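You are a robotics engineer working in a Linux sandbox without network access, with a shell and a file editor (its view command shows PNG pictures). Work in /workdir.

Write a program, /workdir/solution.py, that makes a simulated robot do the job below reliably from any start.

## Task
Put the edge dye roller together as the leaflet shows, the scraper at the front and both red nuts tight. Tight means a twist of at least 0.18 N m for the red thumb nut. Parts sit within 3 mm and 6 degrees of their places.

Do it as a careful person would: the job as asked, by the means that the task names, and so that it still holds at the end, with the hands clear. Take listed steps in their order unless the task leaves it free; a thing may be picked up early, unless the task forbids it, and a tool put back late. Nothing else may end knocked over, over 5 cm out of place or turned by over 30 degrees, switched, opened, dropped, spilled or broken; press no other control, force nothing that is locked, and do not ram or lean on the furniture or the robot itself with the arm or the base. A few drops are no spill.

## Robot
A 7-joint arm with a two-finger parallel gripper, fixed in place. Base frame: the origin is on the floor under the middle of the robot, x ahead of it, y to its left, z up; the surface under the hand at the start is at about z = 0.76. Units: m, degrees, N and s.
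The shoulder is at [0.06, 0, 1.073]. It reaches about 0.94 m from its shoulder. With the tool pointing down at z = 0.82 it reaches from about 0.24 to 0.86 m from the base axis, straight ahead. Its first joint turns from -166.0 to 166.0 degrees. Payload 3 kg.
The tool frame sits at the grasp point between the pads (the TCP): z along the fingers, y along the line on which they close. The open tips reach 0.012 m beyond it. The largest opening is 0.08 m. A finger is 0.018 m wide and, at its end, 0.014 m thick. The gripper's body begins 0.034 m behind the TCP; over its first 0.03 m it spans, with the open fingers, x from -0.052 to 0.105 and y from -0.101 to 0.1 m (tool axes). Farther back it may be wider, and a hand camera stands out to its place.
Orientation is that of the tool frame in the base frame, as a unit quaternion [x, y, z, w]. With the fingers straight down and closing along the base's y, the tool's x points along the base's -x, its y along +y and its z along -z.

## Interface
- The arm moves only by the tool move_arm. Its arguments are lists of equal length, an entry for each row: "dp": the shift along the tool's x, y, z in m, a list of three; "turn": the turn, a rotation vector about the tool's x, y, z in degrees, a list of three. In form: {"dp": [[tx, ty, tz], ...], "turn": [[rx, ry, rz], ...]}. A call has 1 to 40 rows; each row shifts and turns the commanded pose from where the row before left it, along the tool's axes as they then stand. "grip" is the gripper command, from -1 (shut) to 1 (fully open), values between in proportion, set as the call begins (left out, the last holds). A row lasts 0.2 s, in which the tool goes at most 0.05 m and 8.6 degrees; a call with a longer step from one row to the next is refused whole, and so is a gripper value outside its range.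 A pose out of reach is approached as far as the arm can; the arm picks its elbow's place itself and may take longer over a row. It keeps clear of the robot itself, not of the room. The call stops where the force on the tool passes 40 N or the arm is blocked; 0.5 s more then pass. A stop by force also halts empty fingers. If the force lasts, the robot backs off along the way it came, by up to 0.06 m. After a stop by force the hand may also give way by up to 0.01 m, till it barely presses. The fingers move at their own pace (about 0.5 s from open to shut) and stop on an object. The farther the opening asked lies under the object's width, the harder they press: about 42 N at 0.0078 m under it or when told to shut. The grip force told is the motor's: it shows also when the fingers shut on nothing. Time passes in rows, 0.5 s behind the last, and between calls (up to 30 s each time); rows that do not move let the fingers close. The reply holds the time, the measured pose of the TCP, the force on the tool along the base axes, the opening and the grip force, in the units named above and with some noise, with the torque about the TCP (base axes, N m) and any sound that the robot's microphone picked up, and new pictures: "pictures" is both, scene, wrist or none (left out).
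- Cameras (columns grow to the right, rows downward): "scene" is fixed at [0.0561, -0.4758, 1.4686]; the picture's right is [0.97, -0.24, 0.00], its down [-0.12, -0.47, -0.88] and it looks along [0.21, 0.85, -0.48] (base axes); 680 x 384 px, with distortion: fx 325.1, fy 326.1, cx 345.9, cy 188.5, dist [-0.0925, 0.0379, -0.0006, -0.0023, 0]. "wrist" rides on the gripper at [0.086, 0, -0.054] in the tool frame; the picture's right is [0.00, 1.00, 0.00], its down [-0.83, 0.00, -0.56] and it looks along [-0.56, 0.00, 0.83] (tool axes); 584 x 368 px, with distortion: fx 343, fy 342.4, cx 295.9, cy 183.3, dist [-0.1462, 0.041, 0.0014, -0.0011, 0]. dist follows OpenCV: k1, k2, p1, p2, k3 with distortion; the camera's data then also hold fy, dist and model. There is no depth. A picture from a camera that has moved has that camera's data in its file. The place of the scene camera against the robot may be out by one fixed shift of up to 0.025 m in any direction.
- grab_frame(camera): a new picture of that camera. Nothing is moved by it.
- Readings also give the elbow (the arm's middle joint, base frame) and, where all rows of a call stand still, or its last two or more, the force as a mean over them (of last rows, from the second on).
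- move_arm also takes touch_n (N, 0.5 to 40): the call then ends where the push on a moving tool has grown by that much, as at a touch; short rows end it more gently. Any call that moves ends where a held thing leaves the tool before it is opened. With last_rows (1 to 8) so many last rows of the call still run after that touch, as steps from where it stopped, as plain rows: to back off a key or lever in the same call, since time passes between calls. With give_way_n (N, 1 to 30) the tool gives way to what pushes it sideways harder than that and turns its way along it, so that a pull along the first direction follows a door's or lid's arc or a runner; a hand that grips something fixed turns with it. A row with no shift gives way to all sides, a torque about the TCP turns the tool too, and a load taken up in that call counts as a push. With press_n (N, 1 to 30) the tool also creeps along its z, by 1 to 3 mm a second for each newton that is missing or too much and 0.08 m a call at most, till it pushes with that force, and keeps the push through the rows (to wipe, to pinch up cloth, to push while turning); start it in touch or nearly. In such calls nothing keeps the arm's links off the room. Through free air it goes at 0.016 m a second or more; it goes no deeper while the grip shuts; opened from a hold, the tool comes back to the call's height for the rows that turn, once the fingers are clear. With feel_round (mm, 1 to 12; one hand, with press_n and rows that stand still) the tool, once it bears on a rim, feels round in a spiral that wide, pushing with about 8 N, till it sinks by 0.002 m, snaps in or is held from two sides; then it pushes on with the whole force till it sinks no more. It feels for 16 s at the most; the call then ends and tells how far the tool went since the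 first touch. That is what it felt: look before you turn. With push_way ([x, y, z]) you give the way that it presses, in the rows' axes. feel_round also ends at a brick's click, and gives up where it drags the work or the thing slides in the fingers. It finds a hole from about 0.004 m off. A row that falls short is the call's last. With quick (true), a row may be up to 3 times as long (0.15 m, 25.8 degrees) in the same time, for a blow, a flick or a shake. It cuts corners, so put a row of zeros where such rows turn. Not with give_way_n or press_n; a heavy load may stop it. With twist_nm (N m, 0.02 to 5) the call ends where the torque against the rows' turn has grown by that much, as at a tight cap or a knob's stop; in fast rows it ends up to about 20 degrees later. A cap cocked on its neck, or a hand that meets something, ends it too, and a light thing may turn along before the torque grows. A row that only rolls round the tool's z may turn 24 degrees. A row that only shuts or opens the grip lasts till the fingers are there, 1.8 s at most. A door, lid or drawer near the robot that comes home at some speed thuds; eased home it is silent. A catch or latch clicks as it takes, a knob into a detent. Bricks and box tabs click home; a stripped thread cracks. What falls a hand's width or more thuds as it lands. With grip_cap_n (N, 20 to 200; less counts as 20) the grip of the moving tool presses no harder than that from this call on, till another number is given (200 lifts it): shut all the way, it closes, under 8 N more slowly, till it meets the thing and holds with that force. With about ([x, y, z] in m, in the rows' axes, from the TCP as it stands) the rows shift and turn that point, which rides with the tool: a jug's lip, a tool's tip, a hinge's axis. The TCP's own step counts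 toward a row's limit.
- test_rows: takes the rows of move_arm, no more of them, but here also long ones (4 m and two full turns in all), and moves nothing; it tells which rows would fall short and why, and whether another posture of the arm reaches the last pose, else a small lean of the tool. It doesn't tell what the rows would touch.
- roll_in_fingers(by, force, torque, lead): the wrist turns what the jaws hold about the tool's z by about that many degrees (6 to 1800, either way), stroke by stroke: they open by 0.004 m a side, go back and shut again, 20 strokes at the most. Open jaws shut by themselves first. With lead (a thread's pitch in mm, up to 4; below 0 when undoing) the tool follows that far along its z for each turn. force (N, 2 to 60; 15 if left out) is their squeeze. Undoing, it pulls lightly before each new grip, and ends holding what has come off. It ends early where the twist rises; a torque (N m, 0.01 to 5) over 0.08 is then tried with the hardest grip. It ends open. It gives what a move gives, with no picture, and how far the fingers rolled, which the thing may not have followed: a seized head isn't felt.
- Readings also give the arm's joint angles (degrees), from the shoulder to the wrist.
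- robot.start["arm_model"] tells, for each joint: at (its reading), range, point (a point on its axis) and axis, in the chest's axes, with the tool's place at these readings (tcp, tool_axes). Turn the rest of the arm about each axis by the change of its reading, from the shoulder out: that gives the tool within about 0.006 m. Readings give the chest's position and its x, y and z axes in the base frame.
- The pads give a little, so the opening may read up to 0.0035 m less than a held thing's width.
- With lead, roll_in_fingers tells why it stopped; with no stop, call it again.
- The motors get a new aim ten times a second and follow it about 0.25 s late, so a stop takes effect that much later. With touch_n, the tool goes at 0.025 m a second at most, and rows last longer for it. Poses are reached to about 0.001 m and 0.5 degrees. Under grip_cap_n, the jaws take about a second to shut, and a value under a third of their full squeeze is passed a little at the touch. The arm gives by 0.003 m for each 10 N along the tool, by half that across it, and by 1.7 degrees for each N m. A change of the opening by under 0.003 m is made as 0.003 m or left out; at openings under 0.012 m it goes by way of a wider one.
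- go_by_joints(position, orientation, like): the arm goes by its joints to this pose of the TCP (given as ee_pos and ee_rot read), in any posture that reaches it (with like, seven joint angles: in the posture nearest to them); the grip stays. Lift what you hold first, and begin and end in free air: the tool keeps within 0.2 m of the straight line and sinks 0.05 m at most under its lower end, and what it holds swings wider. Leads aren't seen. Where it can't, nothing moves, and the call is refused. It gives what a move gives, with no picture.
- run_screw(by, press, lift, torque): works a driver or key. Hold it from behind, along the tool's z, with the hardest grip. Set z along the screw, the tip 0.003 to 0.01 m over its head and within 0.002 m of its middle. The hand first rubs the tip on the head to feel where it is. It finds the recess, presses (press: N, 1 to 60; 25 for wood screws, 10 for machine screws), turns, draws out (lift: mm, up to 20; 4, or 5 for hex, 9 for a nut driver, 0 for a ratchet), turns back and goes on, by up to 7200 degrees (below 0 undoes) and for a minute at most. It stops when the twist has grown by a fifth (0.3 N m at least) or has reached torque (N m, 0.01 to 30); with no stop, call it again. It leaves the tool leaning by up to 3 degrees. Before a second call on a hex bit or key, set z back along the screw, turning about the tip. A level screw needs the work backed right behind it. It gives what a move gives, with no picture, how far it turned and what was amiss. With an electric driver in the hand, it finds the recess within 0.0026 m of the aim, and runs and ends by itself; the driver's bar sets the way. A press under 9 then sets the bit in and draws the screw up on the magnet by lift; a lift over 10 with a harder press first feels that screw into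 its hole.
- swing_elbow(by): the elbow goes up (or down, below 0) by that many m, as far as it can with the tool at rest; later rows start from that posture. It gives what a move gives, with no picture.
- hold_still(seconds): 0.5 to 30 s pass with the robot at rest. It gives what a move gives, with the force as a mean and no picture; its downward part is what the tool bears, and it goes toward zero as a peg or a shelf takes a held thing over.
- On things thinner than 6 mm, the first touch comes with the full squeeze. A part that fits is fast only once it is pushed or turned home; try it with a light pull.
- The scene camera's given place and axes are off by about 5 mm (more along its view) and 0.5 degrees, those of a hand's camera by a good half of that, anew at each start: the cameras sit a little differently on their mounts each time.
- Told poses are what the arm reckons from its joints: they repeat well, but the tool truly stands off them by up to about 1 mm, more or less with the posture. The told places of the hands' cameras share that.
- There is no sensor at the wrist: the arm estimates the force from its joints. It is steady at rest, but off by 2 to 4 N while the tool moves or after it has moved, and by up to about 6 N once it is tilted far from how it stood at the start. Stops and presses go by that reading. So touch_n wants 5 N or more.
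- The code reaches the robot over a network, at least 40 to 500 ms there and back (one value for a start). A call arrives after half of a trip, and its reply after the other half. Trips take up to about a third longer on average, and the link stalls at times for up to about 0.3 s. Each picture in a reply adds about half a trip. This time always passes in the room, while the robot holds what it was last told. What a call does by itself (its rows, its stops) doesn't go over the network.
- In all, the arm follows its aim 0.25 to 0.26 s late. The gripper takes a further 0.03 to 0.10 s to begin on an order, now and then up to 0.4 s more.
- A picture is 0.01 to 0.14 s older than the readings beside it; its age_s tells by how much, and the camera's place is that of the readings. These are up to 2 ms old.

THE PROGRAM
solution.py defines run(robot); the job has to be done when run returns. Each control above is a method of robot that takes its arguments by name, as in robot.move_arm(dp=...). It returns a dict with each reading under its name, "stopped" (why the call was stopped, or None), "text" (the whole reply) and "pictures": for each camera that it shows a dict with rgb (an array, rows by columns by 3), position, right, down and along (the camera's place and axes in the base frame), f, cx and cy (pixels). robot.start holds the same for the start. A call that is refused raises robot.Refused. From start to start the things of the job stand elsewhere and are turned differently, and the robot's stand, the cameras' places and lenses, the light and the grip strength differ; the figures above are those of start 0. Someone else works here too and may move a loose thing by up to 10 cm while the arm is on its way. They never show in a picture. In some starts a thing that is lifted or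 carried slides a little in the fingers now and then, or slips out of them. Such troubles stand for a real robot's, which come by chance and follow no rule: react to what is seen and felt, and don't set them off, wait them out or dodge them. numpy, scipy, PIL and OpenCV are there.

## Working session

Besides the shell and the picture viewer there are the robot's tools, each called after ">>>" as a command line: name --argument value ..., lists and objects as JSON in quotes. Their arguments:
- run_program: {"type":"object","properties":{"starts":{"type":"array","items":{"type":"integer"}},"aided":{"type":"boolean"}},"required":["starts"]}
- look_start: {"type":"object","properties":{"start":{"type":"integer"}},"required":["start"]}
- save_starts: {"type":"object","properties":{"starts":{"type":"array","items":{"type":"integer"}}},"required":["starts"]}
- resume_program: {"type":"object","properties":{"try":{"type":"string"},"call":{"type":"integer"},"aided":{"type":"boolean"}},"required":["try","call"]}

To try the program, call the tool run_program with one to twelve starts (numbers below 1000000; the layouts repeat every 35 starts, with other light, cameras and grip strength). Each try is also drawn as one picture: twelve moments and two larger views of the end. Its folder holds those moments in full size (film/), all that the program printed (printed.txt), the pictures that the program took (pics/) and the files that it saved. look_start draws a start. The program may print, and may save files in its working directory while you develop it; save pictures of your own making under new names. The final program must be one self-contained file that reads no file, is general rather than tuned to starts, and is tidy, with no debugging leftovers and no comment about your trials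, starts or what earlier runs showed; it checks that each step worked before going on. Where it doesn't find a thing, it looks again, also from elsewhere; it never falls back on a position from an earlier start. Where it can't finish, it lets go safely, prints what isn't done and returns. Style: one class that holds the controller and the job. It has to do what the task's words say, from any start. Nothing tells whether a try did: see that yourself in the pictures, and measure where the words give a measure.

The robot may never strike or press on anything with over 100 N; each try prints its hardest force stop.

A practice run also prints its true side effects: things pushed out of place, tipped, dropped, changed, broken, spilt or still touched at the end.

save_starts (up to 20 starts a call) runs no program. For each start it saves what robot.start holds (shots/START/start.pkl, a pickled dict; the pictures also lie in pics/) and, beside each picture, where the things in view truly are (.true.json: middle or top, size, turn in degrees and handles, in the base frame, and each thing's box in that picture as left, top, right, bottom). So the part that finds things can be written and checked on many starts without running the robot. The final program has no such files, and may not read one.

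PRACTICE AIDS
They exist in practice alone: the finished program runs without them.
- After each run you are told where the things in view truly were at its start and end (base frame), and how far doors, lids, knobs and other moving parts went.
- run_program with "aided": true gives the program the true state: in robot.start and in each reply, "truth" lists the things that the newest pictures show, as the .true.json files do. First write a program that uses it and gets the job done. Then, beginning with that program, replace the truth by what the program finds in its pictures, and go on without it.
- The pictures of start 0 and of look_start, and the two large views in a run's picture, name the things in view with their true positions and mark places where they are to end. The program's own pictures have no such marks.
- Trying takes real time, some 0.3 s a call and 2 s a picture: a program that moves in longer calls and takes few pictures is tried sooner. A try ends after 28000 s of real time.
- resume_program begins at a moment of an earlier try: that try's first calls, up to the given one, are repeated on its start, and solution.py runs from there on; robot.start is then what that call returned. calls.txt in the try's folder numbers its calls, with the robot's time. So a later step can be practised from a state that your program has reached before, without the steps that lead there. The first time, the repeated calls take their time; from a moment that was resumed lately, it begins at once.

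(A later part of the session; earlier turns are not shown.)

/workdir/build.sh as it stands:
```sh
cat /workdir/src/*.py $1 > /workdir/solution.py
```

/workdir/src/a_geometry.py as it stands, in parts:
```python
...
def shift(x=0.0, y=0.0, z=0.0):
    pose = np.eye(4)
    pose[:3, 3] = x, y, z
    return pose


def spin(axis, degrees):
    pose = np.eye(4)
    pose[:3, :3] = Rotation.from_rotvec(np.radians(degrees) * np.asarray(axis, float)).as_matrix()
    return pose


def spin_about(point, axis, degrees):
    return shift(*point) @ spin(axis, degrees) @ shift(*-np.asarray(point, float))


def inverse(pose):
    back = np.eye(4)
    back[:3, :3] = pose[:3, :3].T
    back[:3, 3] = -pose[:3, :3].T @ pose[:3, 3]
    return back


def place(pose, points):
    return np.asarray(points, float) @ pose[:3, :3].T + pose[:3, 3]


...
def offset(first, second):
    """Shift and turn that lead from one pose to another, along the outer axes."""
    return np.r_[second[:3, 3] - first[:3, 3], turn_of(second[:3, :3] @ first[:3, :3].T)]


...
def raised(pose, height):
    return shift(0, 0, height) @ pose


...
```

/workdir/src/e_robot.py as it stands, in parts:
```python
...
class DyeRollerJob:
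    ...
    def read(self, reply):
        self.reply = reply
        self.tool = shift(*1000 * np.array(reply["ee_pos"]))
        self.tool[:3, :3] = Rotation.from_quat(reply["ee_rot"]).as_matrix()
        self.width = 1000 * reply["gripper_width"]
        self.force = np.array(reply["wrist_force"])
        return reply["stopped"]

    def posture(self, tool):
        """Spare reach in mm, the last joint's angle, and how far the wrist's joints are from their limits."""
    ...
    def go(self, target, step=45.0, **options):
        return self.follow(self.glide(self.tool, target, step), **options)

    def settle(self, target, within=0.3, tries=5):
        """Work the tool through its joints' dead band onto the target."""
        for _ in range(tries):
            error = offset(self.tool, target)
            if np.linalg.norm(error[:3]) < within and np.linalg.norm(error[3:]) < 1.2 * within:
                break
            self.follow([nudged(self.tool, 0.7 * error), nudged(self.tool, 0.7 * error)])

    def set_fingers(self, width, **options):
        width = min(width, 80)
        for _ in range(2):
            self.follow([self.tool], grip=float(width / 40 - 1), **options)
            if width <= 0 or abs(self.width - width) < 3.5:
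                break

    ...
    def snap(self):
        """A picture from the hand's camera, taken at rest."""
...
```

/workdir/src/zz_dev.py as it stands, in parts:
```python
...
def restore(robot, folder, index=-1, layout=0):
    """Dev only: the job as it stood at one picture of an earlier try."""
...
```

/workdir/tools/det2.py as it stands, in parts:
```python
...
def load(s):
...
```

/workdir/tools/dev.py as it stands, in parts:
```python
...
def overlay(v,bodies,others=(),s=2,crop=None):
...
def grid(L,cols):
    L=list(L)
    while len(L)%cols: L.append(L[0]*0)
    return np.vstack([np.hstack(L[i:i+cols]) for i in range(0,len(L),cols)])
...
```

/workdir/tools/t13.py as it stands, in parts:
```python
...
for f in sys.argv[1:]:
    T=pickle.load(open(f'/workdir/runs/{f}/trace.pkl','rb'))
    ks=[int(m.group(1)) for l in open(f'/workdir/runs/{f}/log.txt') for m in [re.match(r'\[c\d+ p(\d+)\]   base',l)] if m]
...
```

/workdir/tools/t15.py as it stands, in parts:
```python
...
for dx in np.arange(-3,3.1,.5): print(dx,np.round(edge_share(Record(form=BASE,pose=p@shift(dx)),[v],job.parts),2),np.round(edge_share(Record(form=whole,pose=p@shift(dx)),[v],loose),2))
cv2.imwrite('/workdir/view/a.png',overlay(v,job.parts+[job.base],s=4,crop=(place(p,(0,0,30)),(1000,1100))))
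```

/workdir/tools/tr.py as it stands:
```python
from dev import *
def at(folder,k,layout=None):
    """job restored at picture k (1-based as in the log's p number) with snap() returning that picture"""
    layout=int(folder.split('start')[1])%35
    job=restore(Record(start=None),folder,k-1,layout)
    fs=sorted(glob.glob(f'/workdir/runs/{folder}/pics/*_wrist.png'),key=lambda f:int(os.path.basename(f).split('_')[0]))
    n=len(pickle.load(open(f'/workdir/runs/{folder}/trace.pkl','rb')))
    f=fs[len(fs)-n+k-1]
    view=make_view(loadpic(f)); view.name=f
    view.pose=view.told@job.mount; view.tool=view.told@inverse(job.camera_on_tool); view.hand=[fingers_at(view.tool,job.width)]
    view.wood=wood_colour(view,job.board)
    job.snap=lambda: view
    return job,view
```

>>> run_program --starts '[0,6,9,11,15,18,20,23]' --aided true

```text
start 0: the program ran to its end; ended at 716 s after 318 calls; force stops 0; side effects: none; picture: runs/025_start0/film.png
truly, at the start (base frame, m): dye tank middle [0.36, 0.613, 0.784], turned -19.0 degrees; orange scraper middle [0.323, 0.521, 0.788], turned -45.0 degrees; bearing block middle [0.264, 0.52, 0.791], turned -121.0 degrees; bearing block middle [0.366, 0.455, 0.791], turned 68.0 degrees; brass roller middle [0.631, 0.221, 0.794], turned -45.0 degrees; fence plate middle [0.705, 0.295, 0.777], turned -45.0 degrees; red thumb nut middle [0.702, 0.158, 0.781], turned -121.0 degrees; red thumb nut middle [0.776, 0.217, 0.781], turned -45.0 degrees; dye roller board middle [0.549, 0.38, 0.778], turned -45.0 degrees; dye roller base middle [0.571, 0.401, 0.81], turned -45.0 degrees
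truly, at the end (base frame, m): dye tank middle [0.571, 0.401, 0.804], turned -45.0 degrees; orange scraper middle [0.553, 0.384, 0.812], turned -45.0 degrees; bearing block middle [0.6, 0.371, 0.811], turned 135.0 degrees; bearing block middle [0.541, 0.431, 0.811], turned 135.0 degrees; brass roller middle [0.571, 0.401, 0.825], turned -45.0 degrees; fence plate middle [0.571, 0.401, 0.841], turned -46.0 degrees; red thumb nut middle [0.702, 0.158, 0.781], turned -121.0 degrees; red thumb nut middle [0.776, 0.217, 0.781], turned -45.0 degrees; dye roller base middle [0.571, 0.401, 0.81], turned -45.0 degrees; dye roller board middle [0.549, 0.38, 0.778], turned -45.0 degrees; cobbler's hammer middle [0.882, 0.443, 0.774], turned -84.0 degrees; leather offcut middle [1.068, 0.458, 0.761], its own corners [[1.07, 0.512, 0.761], [1.044, 0.41, 0.761], [1.066, 0.405, 0.761], [1.091, 0.506, 0.761]], 100% lying open
[c58 p20] DROP scraper [-167.41  -65.43   76.77]
[c61 p20] MISHAP the scraper slipped out of the fingers
[c187 p58] DROP roller [135.7  -68.83 120.14]
[c190 p58] MISHAP the roller slipped out of the fingers
[c246 p75] DROP fence plate [ -0.32   0.13 111.85]
[c249 p75] MISHAP the fence plate slipped out of the fingers
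Stopped, because the fence plate was not found. Not done: fence plate, thumb nut, thumb nut.

start 6: the program ran to its end; ended at 847 s after 321 calls; force stops 0; side effects: none; picture: runs/025_start6/film.png
truly, at the start (base frame, m): dye tank middle [0.521, 0.432, 0.784], turned 176.0 degrees; orange scraper middle [0.429, 0.486, 0.788], turned -45.0 degrees; bearing block middle [0.479, 0.514, 0.791], turned -76.0 degrees; bearing block middle [0.618, 0.471, 0.791], turned -180.0 degrees; brass roller middle [0.737, 0.186, 0.794], turned -45.0 degrees; fence plate middle [0.822, 0.287, 0.777], turned -128.0 degrees; red thumb nut middle [0.807, 0.115, 0.781], turned -45.0 degrees; red thumb nut middle [0.88, 0.164, 0.781], turned 9.0 degrees
truly, at the end (base frame, m): dye tank middle [0.676, 0.366, 0.804], turned -45.0 degrees; orange scraper middle [0.659, 0.349, 0.812], turned -45.0 degrees; bearing block middle [0.646, 0.396, 0.811], turned -45.0 degrees; bearing block middle [0.706, 0.336, 0.811], turned 135.0 degrees; brass roller middle [0.676, 0.366, 0.825], turned -45.0 degrees; fence plate middle [0.708, 0.304, 0.82], turned -45.0 degrees; red thumb nut middle [0.808, 0.115, 0.781], turned -45.0 degrees; red thumb nut middle [0.88, 0.164, 0.781], turned 9.0 degrees; dye roller base middle [0.677, 0.366, 0.81], turned -45.0 degrees; dye roller board middle [0.655, 0.345, 0.778], turned -45.0 degrees; dye roller leaflet middle [1.105, 0.0, 0.893], turned -40.0 degrees; cobbler's hammer middle [0.988, 0.408, 0.774], turned -84.0 degrees
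[c64 p20] DROP scraper [  0.64 -26.18  91.22]
[c67 p20] MISHAP the scraper slipped out of the fingers
[c102 p31] MISHAP the bearing block slipped out of the fingers
[c129 p40] DROP bearing block [-162.28  -18.61   21.68]
[c133 p40] DROP bearing block [-41.96   0.57 125.18]
[c136 p40] MISHAP the bearing block slipped out of the fingers
[c220 p73] DROP roller [ -0.48   0.51 104.48]
[c223 p73] MISHAP the roller slipped out of the fingers
[c255 p84] DROP fence plate [ 25.87   9.91 110.56]
[c258 p84] MISHAP the fence plate slipped out of the fingers
Stopped, because the fence plate was not found. Not done: fence plate, thumb nut, thumb nut.

start 9: the program ran to its end; ended at 1117 s after 358 calls; force stops 0; side effects: none; picture: runs/025_start9/film.png
truly, at the start (base frame, m): dye tank middle [0.532, 0.489, 0.784], turned 147.0 degrees; orange scraper middle [0.359, 0.486, 0.788], turned -45.0 degrees; bearing block middle [0.4, 0.403, 0.791], turned -43.0 degrees; bearing block middle [0.375, 0.525, 0.791], turned -158.0 degrees; brass roller middle [0.666, 0.185, 0.794], turned -45.0 degrees; fence plate middle [0.754, 0.285, 0.777], turned 152.0 degrees; red thumb nut middle [0.737, 0.115, 0.781], turned -45.0 degrees; red thumb nut middle [0.811, 0.182, 0.781], turned -45.0 degrees
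truly, at the end (base frame, m): orange scraper middle [0.358, 0.484, 0.782], turned 15.0 degrees; bearing block middle [0.4, 0.403, 0.791], turned -43.0 degrees; dye roller base middle [0.606, 0.366, 0.81], turned -45.0 degrees; dye roller board middle [0.585, 0.344, 0.778], turned -45.0 degrees; suede shoulder bag middle [0.631, 0.789, 0.788]
[c33 p12] DROP dye tank [-46.46  11.84 124.77]
[c36 p12] MISHAP the dye tank slipped out of the fingers
[c97 p31] DROP scraper [-74.4  -41.09  93.12]
[c100 p31] MISHAP the scraper slipped out of the fingers
[c118 p39] NO GRASP scraper
[c118 p39] PARK scraper 50.0 55 [  0.   -12.72  16.3  -60.36  60.36  74.54] [-115.54 -115.22   20.38 -114.77   24.04   -8.41]
[c147 p46] NO GRASP scraper
[c147 p46] PARK scraper 41.84 66 [  0.   -11.    30.   -69.28  69.28  69.28] [-122.09 -113.97    1.72  -86.25   30.9   -30.  ]
[c175 p53] NO GRASP scraper
[c175 p53] PARK scraper 44.1 55 [  0.   -11.93   9.25 -73.68 -73.68 -66.34] [-158.93  -26.16    1.63  -88.1    20.68  -21.79]
[c201 p60] NO GRASP scraper
[c205 p62] PARK bearing block 6.8 32 [   0.      0.     32.    127.28 -127.28    0.  ] [219.73 -21.67  -0.14   0.     0.    14.55]
[c216 p63] DROP bearing block [ 21.13 -33.75  98.64]
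[c219 p63] MISHAP the bearing block slipped out of the fingers
[c237 p71] PARK scraper 103.32 55 [  0.   -11.93  17.75 -64.84 -64.84 -72.01] [-276.51  -99.57   13.14  -80.96   46.64  -46.64]
[c268 p79] MISHAP no clear way for the hand
[c292 p85] MISHAP no clear way for the hand
[c307 p90] PARK scraper 72.41 66 [  0.    -2.98  19.31 -73.68  73.68  66.34] [-243.63  -99.64   13.38  -80.9   -46.81   46.81]
[c344 p98] MISHAP no clear way for the hand
Stopped, because the scraper does not get into its place. Not done: scraper, bearing block, bearing block, roller, fence plate, thumb nut, thumb nut.

start 11: the program ran to its end; ended at 634 s after 321 calls; force stops 0; side effects: none; picture: runs/025_start11/film.png
truly, at the start (base frame, m): dye tank middle [0.549, 0.592, 0.784], turned -45.0 degrees; orange scraper middle [0.394, 0.592, 0.788], turned -45.0 degrees; bearing block middle [0.445, 0.514, 0.791], turned 169.0 degrees; bearing block middle [0.462, 0.634, 0.791], turned -4.0 degrees; brass roller middle [0.686, 0.286, 0.791], turned -112.0 degrees; fence plate middle [0.786, 0.374, 0.777], turned -124.0 degrees; red thumb nut middle [0.772, 0.221, 0.781], turned -45.0 degrees; red thumb nut middle [0.841, 0.274, 0.781], turned -159.0 degrees
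truly, at the end (base frame, m): dye tank middle [0.642, 0.472, 0.804], turned -45.0 degrees; orange scraper middle [0.625, 0.454, 0.812], turned -44.0 degrees; bearing block middle [0.612, 0.501, 0.811], turned 135.0 degrees; bearing block middle [0.671, 0.441, 0.811], turned -45.0 degrees; brass roller middle [0.641, 0.472, 0.825], turned -45.0 degrees; fence plate middle [0.641, 0.473, 0.841], turned -45.0 degrees; red thumb nut middle [0.626, 0.516, 0.855], turned -24.0 degrees; red thumb nut middle [0.685, 0.456, 0.855], turned -147.0 degrees; dye roller base middle [0.641, 0.472, 0.81], turned -45.0 degrees; dye roller board middle [0.62, 0.45, 0.778], turned -45.0 degrees; cobbler's hammer middle [0.953, 0.513, 0.774], turned -84.0 degrees
[c66 p22] DROP scraper [-260.95  -90.59   43.51]
[c69 p22] MISHAP the scraper slipped out of the fingers
[c187 p60] DROP roller [ 160.17 -101.37   46.26]
[c190 p60] MISHAP the roller slipped out of the fingers
[c273 p87] DROP thumb nut [-42.2   19.28 116.58]
[c276 p87] MISHAP the thumb nut slipped out of the fingers
The dye roller is assembled.

start 15: the program ran to its end; ended at 1068 s after 417 calls; force stops 0; side effects: none; picture: runs/025_start15/film.png
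truly, at the start (base frame, m): dye tank middle [0.564, 0.161, 0.784], turned 82.0 degrees; orange scraper middle [0.394, 0.38, 0.788], turned -45.0 degrees; bearing block middle [0.341, 0.372, 0.791], turned -169.0 degrees; bearing block middle [0.569, 0.354, 0.791], turned -139.0 degrees; brass roller middle [0.701, 0.079, 0.794], turned -45.0 degrees; fence plate middle [0.806, 0.139, 0.777], turned 57.0 degrees; red thumb nut middle [0.762, -0.008, 0.781], turned 20.0 degrees; red thumb nut middle [0.865, 0.078, 0.781], turned -156.0 degrees; dye roller board middle [0.62, 0.238, 0.778], turned -45.0 degrees; dye roller base middle [0.641, 0.26, 0.81], turned -45.0 degrees
truly, at the end (base frame, m): dye tank middle [0.641, 0.25, 0.809], turned -50.0 degrees; orange scraper middle [0.719, 0.157, 0.793], turned -148.0 degrees; bearing block middle [0.341, 0.372, 0.791], turned -169.0 degrees; bearing block middle [0.569, 0.354, 0.791], turned -139.0 degrees; brass roller middle [0.701, 0.079, 0.794], turned -45.0 degrees; fence plate middle [0.806, 0.139, 0.777], turned 57.0 degrees; red thumb nut middle [0.762, -0.008, 0.781], turned 20.0 degrees; red thumb nut middle [0.865, 0.079, 0.781], turned -156.0 degrees; dye roller base middle [0.641, 0.26, 0.81], turned -45.0 degrees; dye roller board middle [0.62, 0.238, 0.778], turned -45.0 degrees; cobbler's hammer middle [0.953, 0.301, 0.774], turned -84.0 degrees; dye roller leaflet middle [1.051, -0.128, 0.893], turned -52.0 degrees
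[c30 p12] DROP dye tank [  8.53 -61.68  94.97]
[c33 p12] MISHAP the dye tank slipped out of the fingers
[c99 p35] DROP scraper [-56.13 -37.07  85.69]
[c102 p35] MISHAP the scraper slipped out of the fingers
[c151 p53] MISHAP the scraper does not lie in the fingers as it should
[c180 p65] NO GRASP scraper
[c180 p65] PARK scraper 17.84 21 [-14.   0.  30.   0.  90.   0.] [-248.26   -3.81   24.01  -10.43   89.47   10.86]
[c217 p74] MISHAP the base is not where it was
[c245 p81] MISHAP the base is not where it was
[c270 p88] MISHAP the base is not where it was
[c298 p95] MISHAP the base is not where it was
[c324 p102] MISHAP the base is not where it was
[c350 p109] MISHAP the base is not where it was
[c389 p122] MISHAP the scraper does not lie in the fingers as it should
Stopped, because the scraper does not get into its place. Not done: scraper, bearing block, bearing block, roller, fence plate, thumb nut, thumb nut.

start 18: the program ran to its end; ended at 930 s after 406 calls; force stops 0; side effects: none; picture: runs/025_start18/film.png
truly, at the start (base frame, m): dye tank middle [0.575, 0.521, 0.784], turned -11.0 degrees; orange scraper middle [0.394, 0.521, 0.788], turned -45.0 degrees; bearing block middle [0.404, 0.589, 0.791], turned 64.0 degrees; bearing block middle [0.442, 0.477, 0.791], turned 119.0 degrees; brass roller middle [0.684, 0.239, 0.795], turned -45.0 degrees; fence plate middle [0.794, 0.299, 0.777], turned 146.0 degrees; red thumb nut middle [0.772, 0.15, 0.781], turned -45.0 degrees; red thumb nut middle [0.846, 0.217, 0.781], turned -45.0 degrees; dye roller board middle [0.62, 0.38, 0.778], turned -45.0 degrees; dye roller base middle [0.641, 0.401, 0.81], turned -45.0 degrees
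truly, at the end (base frame, m): dye tank middle [0.584, 0.356, 0.804], turned -57.0 degrees; orange scraper middle [0.563, 0.343, 0.812], turned -57.0 degrees; bearing block middle [0.608, 0.321, 0.811], turned -57.0 degrees; bearing block middle [0.563, 0.392, 0.811], turned 123.0 degrees; brass roller middle [0.584, 0.184, 0.798], turned -58.0 degrees; fence plate middle [0.716, 0.224, 0.777], turned 134.0 degrees; red thumb nut middle [0.72, 0.096, 0.781], turned -95.0 degrees; red thumb nut middle [0.926, 0.16, 0.777], turned 152.0 degrees; dye roller base middle [0.585, 0.356, 0.81], turned -57.0 degrees; dye roller board middle [0.554, 0.337, 0.778], turned -58.0 degrees; dye roller leaflet middle [1.025, -0.021, 0.893], turned -36.0 degrees; cobbler's hammer middle [0.953, 0.443, 0.774], turned -84.0 degrees
[c62 p20] DROP scraper [-19.47 -27.84  92.93]
[c65 p20] MISHAP the scraper slipped out of the fingers
[c121 p38] DROP bearing block [-119.94  -43.25   89.17]
[c124 p38] MISHAP the bearing block slipped out of the fingers
[c210 p67] MISHAP the roller slipped out of the fingers
[c238 p76] MISHAP the roller slipped out of the fingers
[c246 p79] BASE SOUGHT 0.43 [-16.58 -14.41  -0.4   -0.06   0.11 178.52]
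[c272 p87] MISHAP the roller slipped out of the fingers
[c298 p96] MISHAP the roller slipped out of the fingers
[c306 p99] BASE SOUGHT 0.44 [-17.86 -14.16   1.44   0.1   -0.05 177.04]
[c330 p107] MISHAP the roller slipped out of the fingers
[c338 p110] BASE SOUGHT 0.49 [-12.14  -9.89  -0.04   0.03   0.06  -2.39]
[c361 p118] MISHAP the roller slipped out of the fingers
[c369 p121] BASE SOUGHT 0.5 [-9.48 -9.07  0.12  0.04  0.06 -1.78]
Stopped, because the roller was not found. Not done: roller, fence plate, thumb nut, thumb nut.

start 20: the program ran to its end; ended at 1362 s after 587 calls; force stops 0; side effects: none; picture: runs/025_start20/film.png
truly, at the start (base frame, m): dye tank middle [0.488, 0.542, 0.784], turned -126.0 degrees; orange scraper middle [0.394, 0.521, 0.788], turned -45.0 degrees; bearing block middle [0.553, 0.454, 0.791], turned 127.0 degrees; bearing block middle [0.453, 0.424, 0.791], turned 30.0 degrees; brass roller middle [0.701, 0.221, 0.794], turned -45.0 degrees; fence plate middle [0.776, 0.295, 0.777], turned -45.0 degrees; red thumb nut middle [0.772, 0.15, 0.781], turned -45.0 degrees; red thumb nut middle [0.815, 0.174, 0.781], turned -48.0 degrees
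truly, at the end (base frame, m): dye tank middle [0.636, 0.399, 0.804], turned -42.0 degrees; orange scraper middle [0.62, 0.38, 0.812], turned -42.0 degrees; bearing block middle [0.605, 0.427, 0.811], turned -42.0 degrees; bearing block middle [0.668, 0.372, 0.811], turned -41.0 degrees; brass roller middle [0.636, 0.4, 0.825], turned -42.0 degrees; fence plate middle [0.636, 0.4, 0.841], turned -41.0 degrees; red thumb nut middle [0.618, 0.442, 0.855], turned -45.0 degrees; red thumb nut middle [0.681, 0.386, 0.855], turned -66.0 degrees; dye roller base middle [0.636, 0.399, 0.81], turned -41.0 degrees; dye roller board middle [0.62, 0.38, 0.778], turned -45.0 degrees; cobbler's hammer middle [0.953, 0.443, 0.774], turned -84.0 degrees
[c33 p12] MISHAP the dye tank slipped out of the fingers
[c91 p30] DROP scraper [  0.18 -23.3   90.89]
[c94 p30] MISHAP the scraper slipped out of the fingers
[c183 p62] DROP bearing block [-41.15   0.66 125.61]
[c186 p62] MISHAP the bearing block slipped out of the fingers
[c204 p70] PARK bearing block 77.25 62 [  6.02   6.69  21.9   85.58 -32.85 -32.85] [-249.2   -70.98   18.36   46.78  -80.91   46.78]
[c212 p71] MISHAP the bearing block was not gripped
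[c224 p76] PARK bearing block 89.75 62 [  6.47   8.9   21.9   86.76 -28.19 -28.19] [-249.47  -65.64   18.28   46.03  -81.2    46.03]
[c234 p77] MISHAP the bearing block was not gripped
[c246 p82] PARK bearing block 99.73 62 [  4.68   5.2   21.9   85.58 -32.85 -32.85] [-249.68  -59.64   18.21   45.27  -81.5    45.27]
[c255 p83] MISHAP the bearing block was not gripped
[c267 p88] PARK bearing block 86.62 62 [  -8.82   12.14   21.9   -34.65  106.65 -106.65] [-251.61  -92.46   18.2   -88.78   54.21   88.78]
[c275 p89] MISHAP the bearing block was not gripped
[c287 p94] PARK bearing block 33.28 32 [  0.    16.    30.    98.86 -98.86  44.01] [-236.21   27.61   -0.69    0.      0.    131.6 ]
[c390 p122] DROP roller [170.2  -84.92  54.45]
[c393 p122] MISHAP the roller slipped out of the fingers
[c480 p147] DROP thumb nut [234.17 -73.11  61.47]
[c483 p147] MISHAP the thumb nut slipped out of the fingers
[c536 p164] MISHAP the thumb nut slipped out of the fingers
The dye roller is assembled.

start 23: the program ran to its end; ended at 677 s after 325 calls; force stops 0; side effects: none; picture: runs/025_start23/film.png
truly, at the start (base frame, m): dye tank middle [0.508, 0.41, 0.784], turned -134.0 degrees; orange scraper middle [0.394, 0.451, 0.788], turned -45.0 degrees; bearing block middle [0.466, 0.564, 0.791], turned -157.0 degrees; bearing block middle [0.625, 0.221, 0.791], turned -159.0 degrees; brass roller middle [0.701, 0.15, 0.794], turned -45.0 degrees; fence plate middle [0.776, 0.243, 0.777], turned -89.0 degrees; red thumb nut middle [0.772, 0.08, 0.781], turned -45.0 degrees; red thumb nut middle [0.838, 0.118, 0.781], turned -125.0 degrees
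truly, at the end (base frame, m): dye tank middle [0.641, 0.331, 0.804], turned -45.0 degrees; orange scraper middle [0.624, 0.313, 0.812], turned -45.0 degrees; bearing block middle [0.611, 0.36, 0.811], turned 135.0 degrees; bearing block middle [0.67, 0.301, 0.811], turned -44.0 degrees; brass roller middle [0.64, 0.33, 0.825], turned -45.0 degrees; fence plate middle [0.689, 0.305, 0.832], turned -21.0 degrees; red thumb nut middle [0.772, 0.08, 0.781], turned -45.0 degrees; red thumb nut middle [0.838, 0.118, 0.781], turned -125.0 degrees; dye roller base middle [0.641, 0.33, 0.81], turned -45.0 degrees; dye roller board middle [0.62, 0.309, 0.778], turned -45.0 degrees; dye roller leaflet middle [1.015, -0.085, 0.893], turned -51.0 degrees; cobbler's hammer middle [0.953, 0.372, 0.774], turned -84.0 degrees
[c25 p12] MISHAP the dye tank is not where it was
[c52 p21] DROP dye tank [-171.25  -90.32   60.28]
[c55 p21] MISHAP the dye tank slipped out of the fingers
[c115 p38] DROP scraper [ -0.43 -25.33  91.68]
[c118 p38] MISHAP the scraper slipped out of the fingers
[c243 p77] DROP roller [-0.06  1.32 88.79]
[c246 p77] MISHAP the roller slipped out of the fingers
[c279 p88] DROP fence plate [ 39.29   9.8  109.82]
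[c282 p88] MISHAP the fence plate slipped out of the fingers
Stopped, because no place to look from. Not done: fence plate, thumb nut, thumb nut.
```

```bash
cd /workdir/runs; awk -F'[c ]' '$2>=190 && $2<=250' 025_start18/log.txt | grep -v "  off" | cut -c1-190; cd ../tools; export OMP_NUM_THREADS=1; cat > t16.py <<'EOF'
from tr import *
# t16.py folder scale cols k... : whole pictures with the state recorded at the next picture
f=sys.argv[1]; L=[]
n=len(pickle.load(open(f'/workdir/runs/{f}/trace.pkl','rb')))
for k in map(int,sys.argv[4:]):
    job,v=at(f,k)
    nxt=restore(Record(start=None),f,min(k,n-1),int(f.split('start')[1])%35)
    if nxt.held: nxt.held.pose=v.tool@nxt.held.in_hand
    im=overlay(v,nxt.parts+[nxt.base],s=float(sys.argv[2])); cv2.putText(im,str(k),(10,30),0,1,(0,255,255),2); L.append(im)
cv2.imwrite('/workdir/view/a.png',grid(L,int(sys.argv[3])))
EOF
python t16.py 025_start18 1.2 2 65 66 67 69
```

```text
[c190 p62] sight bearing block 0.68 [ 0.01 -0.   -0.01  0.01  0.01 -0.01]
[c190 p62]   base 0.6 [-0.03  0.7  -0.47  0.1  -0.01 -0.01]
[c192 p63] sight bearing block 0.62 [-0.06  0.01  0.02  0.01 -0.07  0.02]
[c192 p63]   base 0.57 [ 0.09 -0.02 -0.17 -0.    0.05 -0.18]
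[c193 p63]   lowered [ 0.13  0.19  0.2   0.15  0.31 -0.09] [-1.9 -0.7  3.8]
[c196 p64]   base 0.62 [ 0.01 -0.62  0.49  0.17 -0.13  0.1 ]
[c196 p64] sits bearing block 0.68 0.68 [-0.03  0.85 -0.04  0.18  0.2   0.05] [-0.07  0.96 -0.08  0.29  0.21 -0.02]
[c200 p66] inspect roller 0.6 [  -0.11   -0.15    0.87   -3.21   -0.28 -179.95]
[c200 p66] plan roller 14.11 34 [  0.     0.    20.   127.28 127.28   0.  ] [  0.   0.  56.   0.   0. 180.]
[c203 p67] refit roller 0.63 0.64 [ 0.24  0.19 -0.48  0.01  0.01 -0.13]
[c208 p67] gripped 15.8 31.8 [-1.9  0.  -0.8] [ 0.67 -0.37 -0.14  0.19  0.17  0.08]
[c210 p67]    stopped: stopped in row 4: the held thing left the tool; the commanded pose is now the measured one [-1.8 -0.3 -0.7]
[c210 p67] MISHAP the roller slipped out of the fingers
[c214 p68]   base 0.35 [ 0.81  2.01  0.01 -0.02 -0.08 -1.75]
[c218 p70] inspect roller 0.01 [ 0.36 -5.4   1.47  3.52  3.6  -3.05]
[c224 p73]    [('fence', [180, 36, -1, 0, 0, -170], 0.75), ('thumb', [270, -85, -1, 0, 0, 0], 0.71), ('thumb', [275, 15, 0, 0, 0, 0], 0.71), ('rolle', [141, -101, 26, 0, 0, -2], 0.61)]
[c224 p73]    [('fence', [180, 36, -1, 0, 0, -170], 0.75), ('thumb', [270, -85, -1, 0, 0, 0], 0.71), ('thumb', [275, 15, 0, 0, 0, 0], 0.71), ('rolle', [141, -101, 26, 0, 0, -2], 0.61)]
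[c228 p75] inspect roller 0.6 [-0.36 -0.22  1.09 -3.79  4.    0.14]
[c228 p75] plan roller 14.63 34 [  0.     2.09  19.89 124.19 124.19  -6.51] [ 0.  0. 56.  6.  0.  0.]
[c231 p76] refit roller 0.56 0.58 [ 0.45  0.11 -0.22  0.03  0.03 -0.05]
[c236 p76] gripped 15.8 31.8 [-1.4  0.4 -0.9] [ 0.47 -0.35  0.4  -0.24 -0.2   0.05]
[c238 p76]    stopped: stopped in row 3: the held thing left the tool; the commanded pose is now the measured one [-1.3  1.9 -1.1]
[c238 p76] MISHAP the roller slipped out of the fingers
[c242 p77]   base 0.27 [-2.92 -2.37 -0.6  -0.02 -0.02 -1.34]
[c246 p79] BASE SOUGHT 0.43 [-16.58 -14.41  -0.4   -0.06   0.11 178.52]
[c250 p81] inspect roller 0.02 [-0.29 -4.85  5.21  5.51  4.98 -3.98]
```

View /workdir/view/a.png

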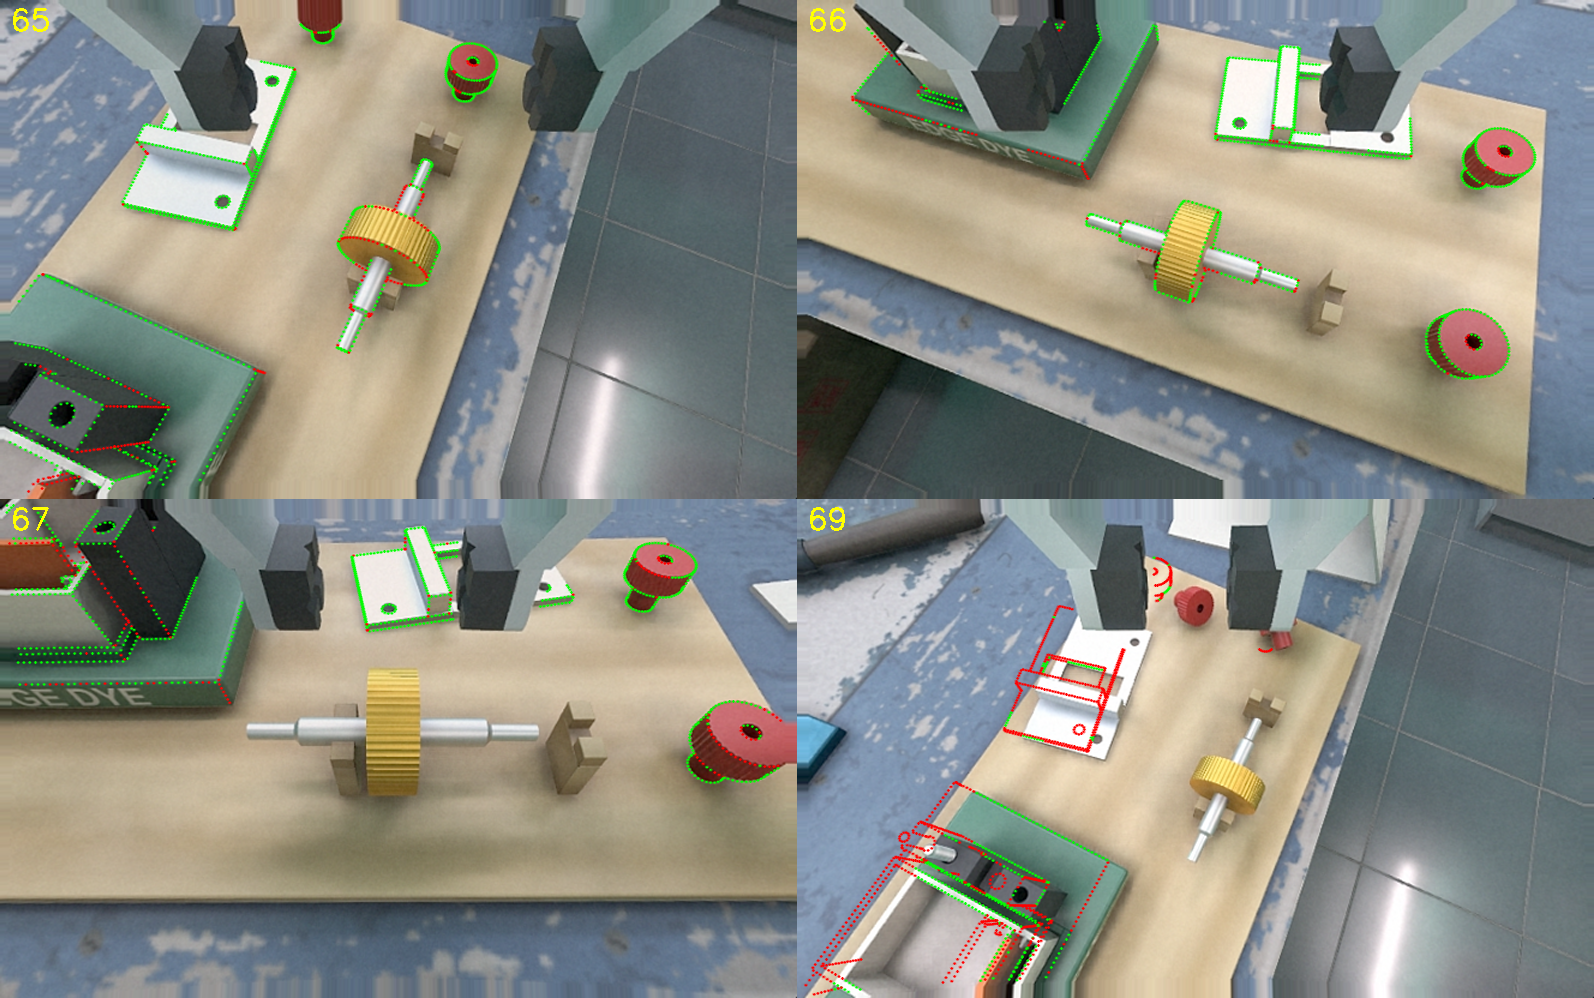

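```bash
cd /workdir; cat exp/r1.py; cat > exp/r2.py <<'EOF'


def run(robot):
    job = restore(robot, "025_start18", 66, 18)
    roller = [p for p in job.parts if p.kind.name == "roller"][0]
    def state(tag):
        job.read(robot.hold_still(seconds=0.6))
        view = job.snap()
        t = {e["name"]: e for e in job.reply["truth"]}
        print(tag, np.round(offset(start, job.tool), 1), "F", job.force, "T", np.round(job.reply["torque"], 2), "w", job.width,
              [(n[-6:], t[n]["centre"], t[n]["tilt"]) for n in t if n[-6:] in ("roller", " board")])
    start = job.tool
    print(offset(np.eye(4), inverse(job.board) @ roller.pose))
    state("start")
    for h in (1, 2, 3, 5, 7, 10):
        job.go(raised(start, h), 1)
        state(f"up {h}")
    job.go(start, 1)
    state("down")
EOF
sh build.sh exp/r2.py
```

```text
def run(robot):
    print(robot.start.get("text"))
    print(robot.move_arm(dp=[[0,0,0]]*5, turn=[[0,0,0]]*5)["text"])
```

>>> resume_program --try "025_start18" --call 208 --aided true

```text
start 18: the program ran to its end; ended at 529 s after 23 calls; force stops 0; side effects: dr roller is still touched; picture: runs/026_start18/film.png
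truly, at the start (base frame, m): dye tank middle [0.575, 0.521, 0.784], turned -11.0 degrees; orange scraper middle [0.394, 0.521, 0.788], turned -45.0 degrees; bearing block middle [0.404, 0.589, 0.791], turned 64.0 degrees; bearing block middle [0.442, 0.477, 0.791], turned 119.0 degrees; brass roller middle [0.684, 0.239, 0.795], turned -45.0 degrees; fence plate middle [0.794, 0.299, 0.777], turned 146.0 degrees; red thumb nut middle [0.772, 0.15, 0.781], turned -45.0 degrees; red thumb nut middle [0.846, 0.217, 0.781], turned -45.0 degrees; dye roller board middle [0.62, 0.38, 0.778], turned -45.0 degrees; dye roller base middle [0.641, 0.401, 0.81], turned -45.0 degrees
truly, at the end (base frame, m): dye tank middle [0.64, 0.4, 0.804], turned -45.0 degrees; orange scraper middle [0.622, 0.383, 0.812], turned -45.0 degrees; bearing block middle [0.67, 0.371, 0.811], turned -45.0 degrees; bearing block middle [0.612, 0.43, 0.811], turned 135.0 degrees; brass roller middle [0.683, 0.237, 0.796], turned -45.0 degrees; fence plate middle [0.793, 0.298, 0.777], turned 145.0 degrees; red thumb nut middle [0.771, 0.149, 0.781], turned -45.0 degrees; red thumb nut middle [0.845, 0.216, 0.781], turned -45.0 degrees; dye roller board middle [0.619, 0.379, 0.778], turned -45.0 degrees; dye roller base middle [0.641, 0.4, 0.81], turned -45.0 degrees; cobbler's hammer middle [0.953, 0.443, 0.774], turned -84.0 degrees; dye roller leaflet middle [1.025, -0.021, 0.893], turned -36.0 degrees
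[ 145.08929942  -85.24088205   26.40485356   -2.15600914   -2.4638851
 -179.84845102]
start [0. 0. 0. 0. 0. 0.] F [-1.7 -0.4 -0.6] T [-0.09 -0.21  0.22] w 15.8 [('roller', [0.684, 0.239, 0.795], 1), (' board', [0.62, 0.38, 0.778], 0)]
up 1 [-0.2  0.1  0.1 -0.1 -0.1 -0.1] F [ 1.3  1.4 -3.5] T [-0.13 -0.3   0.22] w 15.8 [('roller', [0.683, 0.239, 0.796], 1), (' board', [0.62, 0.38, 0.778], 0)]
up 2 [-0.2  0.1  0.1 -0.1 -0.   0. ] F [-0.1  1.7 -7.1] T [-0.15 -0.35  0.2 ] w 15.8 [('roller', [0.683, 0.239, 0.796], 1), (' board', [0.62, 0.38, 0.778], 0)]
up 3 [-0.5  0.2  0.4 -0.2 -0.1 -0.1] F [  1.6   2.4 -12.4] T [-0.18 -0.44  0.19] w 15.8 [('roller', [0.683, 0.239, 0.796], 1), (' board', [0.62, 0.38, 0.778], 0)]
up 5 [-1.4 -0.2  1.3 -0.5  0.2 -0.1] F [ -1.    2.8 -18.2] T [-0.27 -0.44  0.11] w 15.8 [('roller', [0.682, 0.238, 0.797], 0), (' board', [0.619, 0.38, 0.779], 0)]
up 7 [ 0.9  2.3 15.2  0.1 -0.1 -0.1] F [ -1.1   5.5 -21.6] T [-0.18 -0.35 -0.19] w 15.8 [('roller', [0.684, 0.24, 0.81], 4), (' board', [0.62, 0.38, 0.787], 5)]
up 10 [-0.2  0.9 11.2  0.4 -0.2 -0. ] F [ -1.7   8.1 -20.5] T [-0.08 -0.31 -0.15] w 15.8 [('roller', [0.683, 0.239, 0.805], 3), (' board', [0.619, 0.38, 0.784], 3)]
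down [-0.9 -1.3  2.9 -0.1  0.2  0. ] F [-10.    2.7 -11.7] T [ 0.02 -0.23 -0.06] w 15.8 [('roller', [0.683, 0.237, 0.796], 1), (' board', [0.619, 0.379, 0.778], 0)]
```

```bash
cd /workdir; cat > exp/r2.py <<'EOF'


def run(robot):
    job = restore(robot, "025_start18", 66, 18)
    roller = [p for p in job.parts if p.kind.name == "roller"][0]
    def state(tag):
        job.read(robot.hold_still(seconds=0.6))
        view = job.snap()
        t = {e["name"]: e for e in job.reply["truth"]}
        print(tag, np.round(offset(start, job.tool), 1), "F", job.force, "T", np.round(job.reply["torque"], 2), "w", job.width,
              [(n[-6:], t[n]["centre"], t[n]["tilt"]) for n in t if n[-6:] in ("roller", " board")])
    start = job.tool
    c, ax = roller.pose[:3, 3], job.board[:3, 0]
    state("start")
    job.go(raised(start, 3.5), 1); state("up")
    a0 = 0
    for a in (15, -15, 15, -15, 0):
        job.go(spin_about(c, ax, a - a0) @ job.tool, 2); a0 = a
        state(f"twist {a}")
    job.go(raised(job.tool, -3.5), 1); state("down")
    pivot = c + 8 * ax - 22 * Z
    for k in range(6):
        job.go(spin_about(pivot, job.board[:3, 1], 4) @ raised(job.tool, -0.7), 2)
        state(f"pry {k}")
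    for k in range(4):
        job.go(raised(job.tool, 2), 1); state("lift")
EOF
sh build.sh exp/r2.py
```

```text
(no output)
```

>>> resume_program --try "025_start18" --call 208 --aided true

```text
start 18: the program ran to its end; ended at 573 s after 53 calls; force stops 0; side effects: dr roller is still touched; picture: runs/027_start18/film.png
truly, at the start (base frame, m): dye tank middle [0.575, 0.521, 0.784], turned -11.0 degrees; orange scraper middle [0.394, 0.521, 0.788], turned -45.0 degrees; bearing block middle [0.404, 0.589, 0.791], turned 64.0 degrees; bearing block middle [0.442, 0.477, 0.791], turned 119.0 degrees; brass roller middle [0.684, 0.239, 0.795], turned -45.0 degrees; fence plate middle [0.794, 0.299, 0.777], turned 146.0 degrees; red thumb nut middle [0.772, 0.15, 0.781], turned -45.0 degrees; red thumb nut middle [0.846, 0.217, 0.781], turned -45.0 degrees; dye roller board middle [0.62, 0.38, 0.778], turned -45.0 degrees; dye roller base middle [0.641, 0.401, 0.81], turned -45.0 degrees
truly, at the end (base frame, m): dye tank middle [0.642, 0.4, 0.804], turned -45.0 degrees; orange scraper middle [0.624, 0.383, 0.812], turned -45.0 degrees; bearing block middle [0.672, 0.371, 0.811], turned -45.0 degrees; bearing block middle [0.613, 0.429, 0.811], turned 135.0 degrees; brass roller middle [0.686, 0.236, 0.792], turned -45.0 degrees; fence plate middle [0.795, 0.298, 0.777], turned 146.0 degrees; red thumb nut middle [0.847, 0.216, 0.781], turned -45.0 degrees; dye roller board middle [0.621, 0.378, 0.778], turned -45.0 degrees; dye roller base middle [0.642, 0.4, 0.81], turned -45.0 degrees; cobbler's hammer middle [0.953, 0.443, 0.774], turned -84.0 degrees; dye roller leaflet middle [1.025, -0.021, 0.893], turned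 -36.0 degrees
rd', [0.62, 0.38, 0.778], 0)]
twist -15 [  1.3   1.1   1.9 -11.1  10.3   0.2] F [-12.6  -4.9  -0.4] T [-0.1  -0.3   0.27] w 15.7 [('roller', [0.683, 0.238, 0.796], 2), (' board', [0.62, 0.38, 0.778], 0)]
twist 15 [ -1.5  -1.5   1.8  10.4 -11.2  -0.5] F [ 6.6  6.7 -0.8] T [ 0.   -0.05 -0.09] w 15.8 [('roller', [0.683, 0.238, 0.796], 1), (' board', [0.62, 0.38, 0.778], 0)]
twist -15 [  1.6   1.2   1.4 -10.8  10.5   0.1] F [-9.9 -5.6  7.5] T [ 0.25 -0.21  0.2 ] w 15.8 [('roller', [0.683, 0.238, 0.795], 2), (' board', [0.62, 0.38, 0.778], 0)]
twist 0 [ 0.2  0.4  1.1 -0.4 -0.5 -0.1] F [0.7 2.3 4.5] T [-0.09 -0.05  0.01] w 15.8 [('roller', [0.683, 0.238, 0.795], 2), (' board', [0.62, 0.38, 0.778], 0)]
down [ 0.3  0.4  1.  -0.3 -0.4 -0.1] F [-2.2  2.1 11.8] T [-0.05  0.11 -0.01] w 15.8 [('roller', [0.683, 0.238, 0.795], 2), (' board', [0.62, 0.38, 0.778], 0)]
pry 0 [ 1.5 -0.4 -0.3  2.4  2.2 -0.2] F [-4.   3.8 11.1] T [-0.13 -0.14  0.03] w 15.8 [('roller', [0.683, 0.238, 0.795], 5), (' board', [0.62, 0.38, 0.778], 0)]
pry 1 [ 2.9 -1.5 -2.   5.3  5.2  0. ] F [-5.1  5.5 10.1] T [ 0.04 -0.08  0.06] w 15.8 [('roller', [0.684, 0.238, 0.794], 8), (' board', [0.62, 0.38, 0.778], 0)]
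pry 2 [ 3.7 -2.4 -3.4  7.9  8.2  0.1] F [-7.4  7.2  8.7] T [-0.05 -0.16 -0.04] w 16.0 [('roller', [0.684, 0.238, 0.793], 12), (' board', [0.62, 0.38, 0.778], 0)]
pry 3 [ 4.6 -3.3 -4.3 10.5 11.   0.2] F [-9.8  9.3  7.8] T [-0.18 -0.27 -0.01] w 16.1 [('roller', [0.684, 0.238, 0.793], 14), (' board', [0.62, 0.379, 0.778], 0)]
pry 4 [ 5.3 -4.  -4.8 13.5 13.8  0. ] F [-12.9  10.2   8.5] T [-0.27 -0.28  0.01] w 16.7 [('roller', [0.684, 0.238, 0.792], 15), (' board', [0.62, 0.379, 0.778], 0)]
pry 5 [ 6.6 -4.6 -5.  16.3 16.2 -0.1] F [-15.3  13.    9.2] T [-0.52 -0.6  -0.09] w 17.4 [('roller', [0.685, 0.237, 0.792], 16), (' board', [0.621, 0.379, 0.778], 0)]
lift [ 7.  -5.  -5.  16.4 16.5  0.1] F [-12.1  11.9   5.8] T [-0.4  -0.36 -0.02] w 17.4 [('roller', [0.685, 0.237, 0.792], 17), (' board', [0.621, 0.379, 0.778], 0)]
lift [ 7.2 -5.6 -4.9 16.3 16.4  0. ] F [-9.9 12.   1.6] T [-0.39 -0.4  -0.01] w 17.1 [('roller', [0.685, 0.237, 0.792], 17), (' board', [0.621, 0.379, 0.778], 0)]
lift [ 7.4 -6.  -4.8 16.3 16.3  0. ] F [-6.8 11.6 -1.4] T [-0.39 -0.47 -0.03] w 16.9 [('roller', [0.686, 0.236, 0.792], 18), (' board', [0.621, 0.379, 0.778], 0)]
lift [ 7.4 -6.3 -4.7 16.2 16.4 -0.1] F [-4.4 11.8 -1.3] T [-0.42 -0.48 -0.05] w 16.9 [('roller', [0.686, 0.236, 0.792], 18), (' board', [0.621, 0.378, 0.778], 0)]
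```

```bash
cd /workdir; cat > exp/r2.py <<'EOF'


def run(robot):
    job = restore(robot, "025_start18", 66, 18)
    roller = [p for p in job.parts if p.kind.name == "roller"][0]
    def state(tag):
        job.read(robot.hold_still(seconds=0.6))
        view = job.snap()
        t = {e["name"]: e for e in job.reply["truth"]}
        print(tag, np.round(offset(start, job.tool), 1), "F", job.force, "T", np.round(job.reply["torque"], 2), "w", job.width,
              [(t[n]["centre"], t[n]["tilt"]) for n in t if n[-6:] in ("roller", " board")])
    c, ax = roller.pose[:3, 3], job.board[:3, 0]
    job.set_fingers(30); job.go(raised(job.tool, 40))
    opts = [shift(*c + 3 * Z) @ shift(*-job.board[:3, 3]) @ job.board @ spin(Z, a) @ spin(Y, 180) for a in (0, 180)]
    start = max(opts, key=lambda t: job.posture(t)[2])
    job.set_fingers(60); job.go(raised(start, 50)); job.settle(raised(start, 30)); job.go(start, 3, touch_n=8); job.settle(start, .5, 3)
    job.set_fingers(0)
    state("start")
    a0 = 0
    for a in (18, -18, 18, -18, 18, 0):
        need = np.clip((job.force[2] + 11) * 0.3, 0, 3.5)
        job.go(raised(job.tool, need), 1); state("up")
        c = place(job.tool, (0, 0, 3))
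        job.go(spin_about(c, ax, a - a0) @ job.tool, 2); a0 = a
        state(f"twist {a}")
EOF
sh build.sh exp/r2.py
```

```text
(no output)
```

>>> resume_program --try "025_start18" --call 208 --aided true

```text
start 18: the program ran to its end; ended at 575 s after 52 calls; force stops 1, the hardest at 40 N; side effects: none; picture: runs/028_start18/film.png
truly, at the start (base frame, m): dye tank middle [0.575, 0.521, 0.784], turned -11.0 degrees; orange scraper middle [0.394, 0.521, 0.788], turned -45.0 degrees; bearing block middle [0.404, 0.589, 0.791], turned 64.0 degrees; bearing block middle [0.442, 0.477, 0.791], turned 119.0 degrees; brass roller middle [0.684, 0.239, 0.795], turned -45.0 degrees; fence plate middle [0.794, 0.299, 0.777], turned 146.0 degrees; red thumb nut middle [0.772, 0.15, 0.781], turned -45.0 degrees; red thumb nut middle [0.846, 0.217, 0.781], turned -45.0 degrees; dye roller board middle [0.62, 0.38, 0.778], turned -45.0 degrees; dye roller base middle [0.641, 0.401, 0.81], turned -45.0 degrees
truly, at the end (base frame, m): dye tank middle [0.641, 0.402, 0.804], turned -45.0 degrees; orange scraper middle [0.623, 0.384, 0.812], turned -45.0 degrees; bearing block middle [0.671, 0.372, 0.811], turned -45.0 degrees; bearing block middle [0.612, 0.431, 0.811], turned 135.0 degrees; brass roller middle [0.684, 0.239, 0.795], turned -45.0 degrees; fence plate middle [0.794, 0.3, 0.777], turned 145.0 degrees; red thumb nut middle [0.772, 0.15, 0.781], turned -45.0 degrees; red thumb nut middle [0.846, 0.217, 0.781], turned -45.0 degrees; dye roller board middle [0.62, 0.38, 0.778], turned -45.0 degrees; dye roller base middle [0.641, 0.402, 0.81], turned -45.0 degrees; cobbler's hammer middle [0.953, 0.443, 0.774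], turned -84.0 degrees; dye roller leaflet middle [1.025, -0.021, 0.893], turned -36.0 degrees
start [ 0.   0.2  0.7  0.1 -0.1 -0.1] F [ 0.1  0.6 -1.5] T [ 0.07 -0.09  0.19] w 43.4 [([0.683, 0.238, 0.795], 2), ([0.62, 0.38, 0.778], 0)]
up [ 0.   0.2  0.7  0.  -0.3 -0.1] F [-0.2  0.6 -7.3] T [ 0.01 -0.15  0.19] w 43.4 [([0.683, 0.238, 0.796], 1), ([0.62, 0.38, 0.778], 0)]
twist 18 [ -1.3  -1.6   2.7  12.3 -12.2  -0.2] F [-5.2 -2.9 -3. ] T [0.07 0.09 0.02] w 43.4 [([0.683, 0.238, 0.795], 2), ([0.62, 0.38, 0.778], 0)]
up [ -1.3  -1.6   2.8  12.2 -12.3  -0.2] F [-3.4 -2.6 -8.3] T [ 0.05 -0.03  0.01] w 43.4 [([0.683, 0.238, 0.796], 2), ([0.62, 0.38, 0.778], 0)]
twist -18 [  2.3   2.5   6.6 -12.8  12.4   0.3] F [ 1.5  3.2 -0.7] T [ 0.03 -0.42  0.26] w 43.3 [([0.683, 0.238, 0.796], 1), ([0.62, 0.38, 0.778], 0)]
up [  2.2   2.5   6.7 -12.9  12.3   0.3] F [ 2.9  4.  -5.4] T [-0.01 -0.49  0.24] w 43.3 [([0.683, 0.238, 0.796], 1), ([0.62, 0.38, 0.778], 0)]
twist 18 [ -2.1  -4.2  10.7  12.3 -12.8  -0.2] F [-11.8  -8.7   3.7] T [-0.08  0.1  -0.03] w 42.4 [([0.683, 0.238, 0.795], 2), ([0.62, 0.38, 0.778], 0)]
up [ -2.1  -4.   10.9  12.2 -12.9  -0.2] F [-7.  -7.8 -2.7] T [-0.08 -0.07 -0.02] w 42.4 [([0.683, 0.239, 0.795], 2), ([0.62, 0.38, 0.778], 0)]
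twist -18 [ 6.4  2.5 29.  -5.   4.7  0.3] F [-3.2  1.6  3.2] T [-0.34 -0.32  0.07] w 0.0 [([0.683, 0.239, 0.795], 3), ([0.62, 0.38, 0.778], 0)]
up [ 5.4  2.2 30.1 -5.3  4.9  0.3] F [-2.1  2.2 -1.6] T [-0.35 -0.31  0.01] w 0.0 [([0.683, 0.239, 0.795], 3), ([0.62, 0.38, 0.778], 0)]
twist 18 [  2.7  -1.7  33.6  20.3 -20.4   0.2] F [-8.2 -4.3  5.9] T [0.21 0.14 0.06] w 0.0 [([0.684, 0.239, 0.795], 4), ([0.62, 0.38, 0.778], 0)]
up [  3.9   0.1  33.9  20.4 -20.4   0.2] F [-1.1 -2.  -0.3] T [ 0.31 -0.14  0.08] w 0.0 [([0.684, 0.239, 0.795], 5), ([0.62, 0.38, 0.778], 0)]
twist 0 [ 4.5  1.2 34.   7.5 -7.8  0. ] F [-1.4 -0.7 -0.5] T [ 0.08 -0.12  0.05] w 0.0 [([0.684, 0.239, 0.795], 5), ([0.62, 0.38, 0.778], 0)]
```

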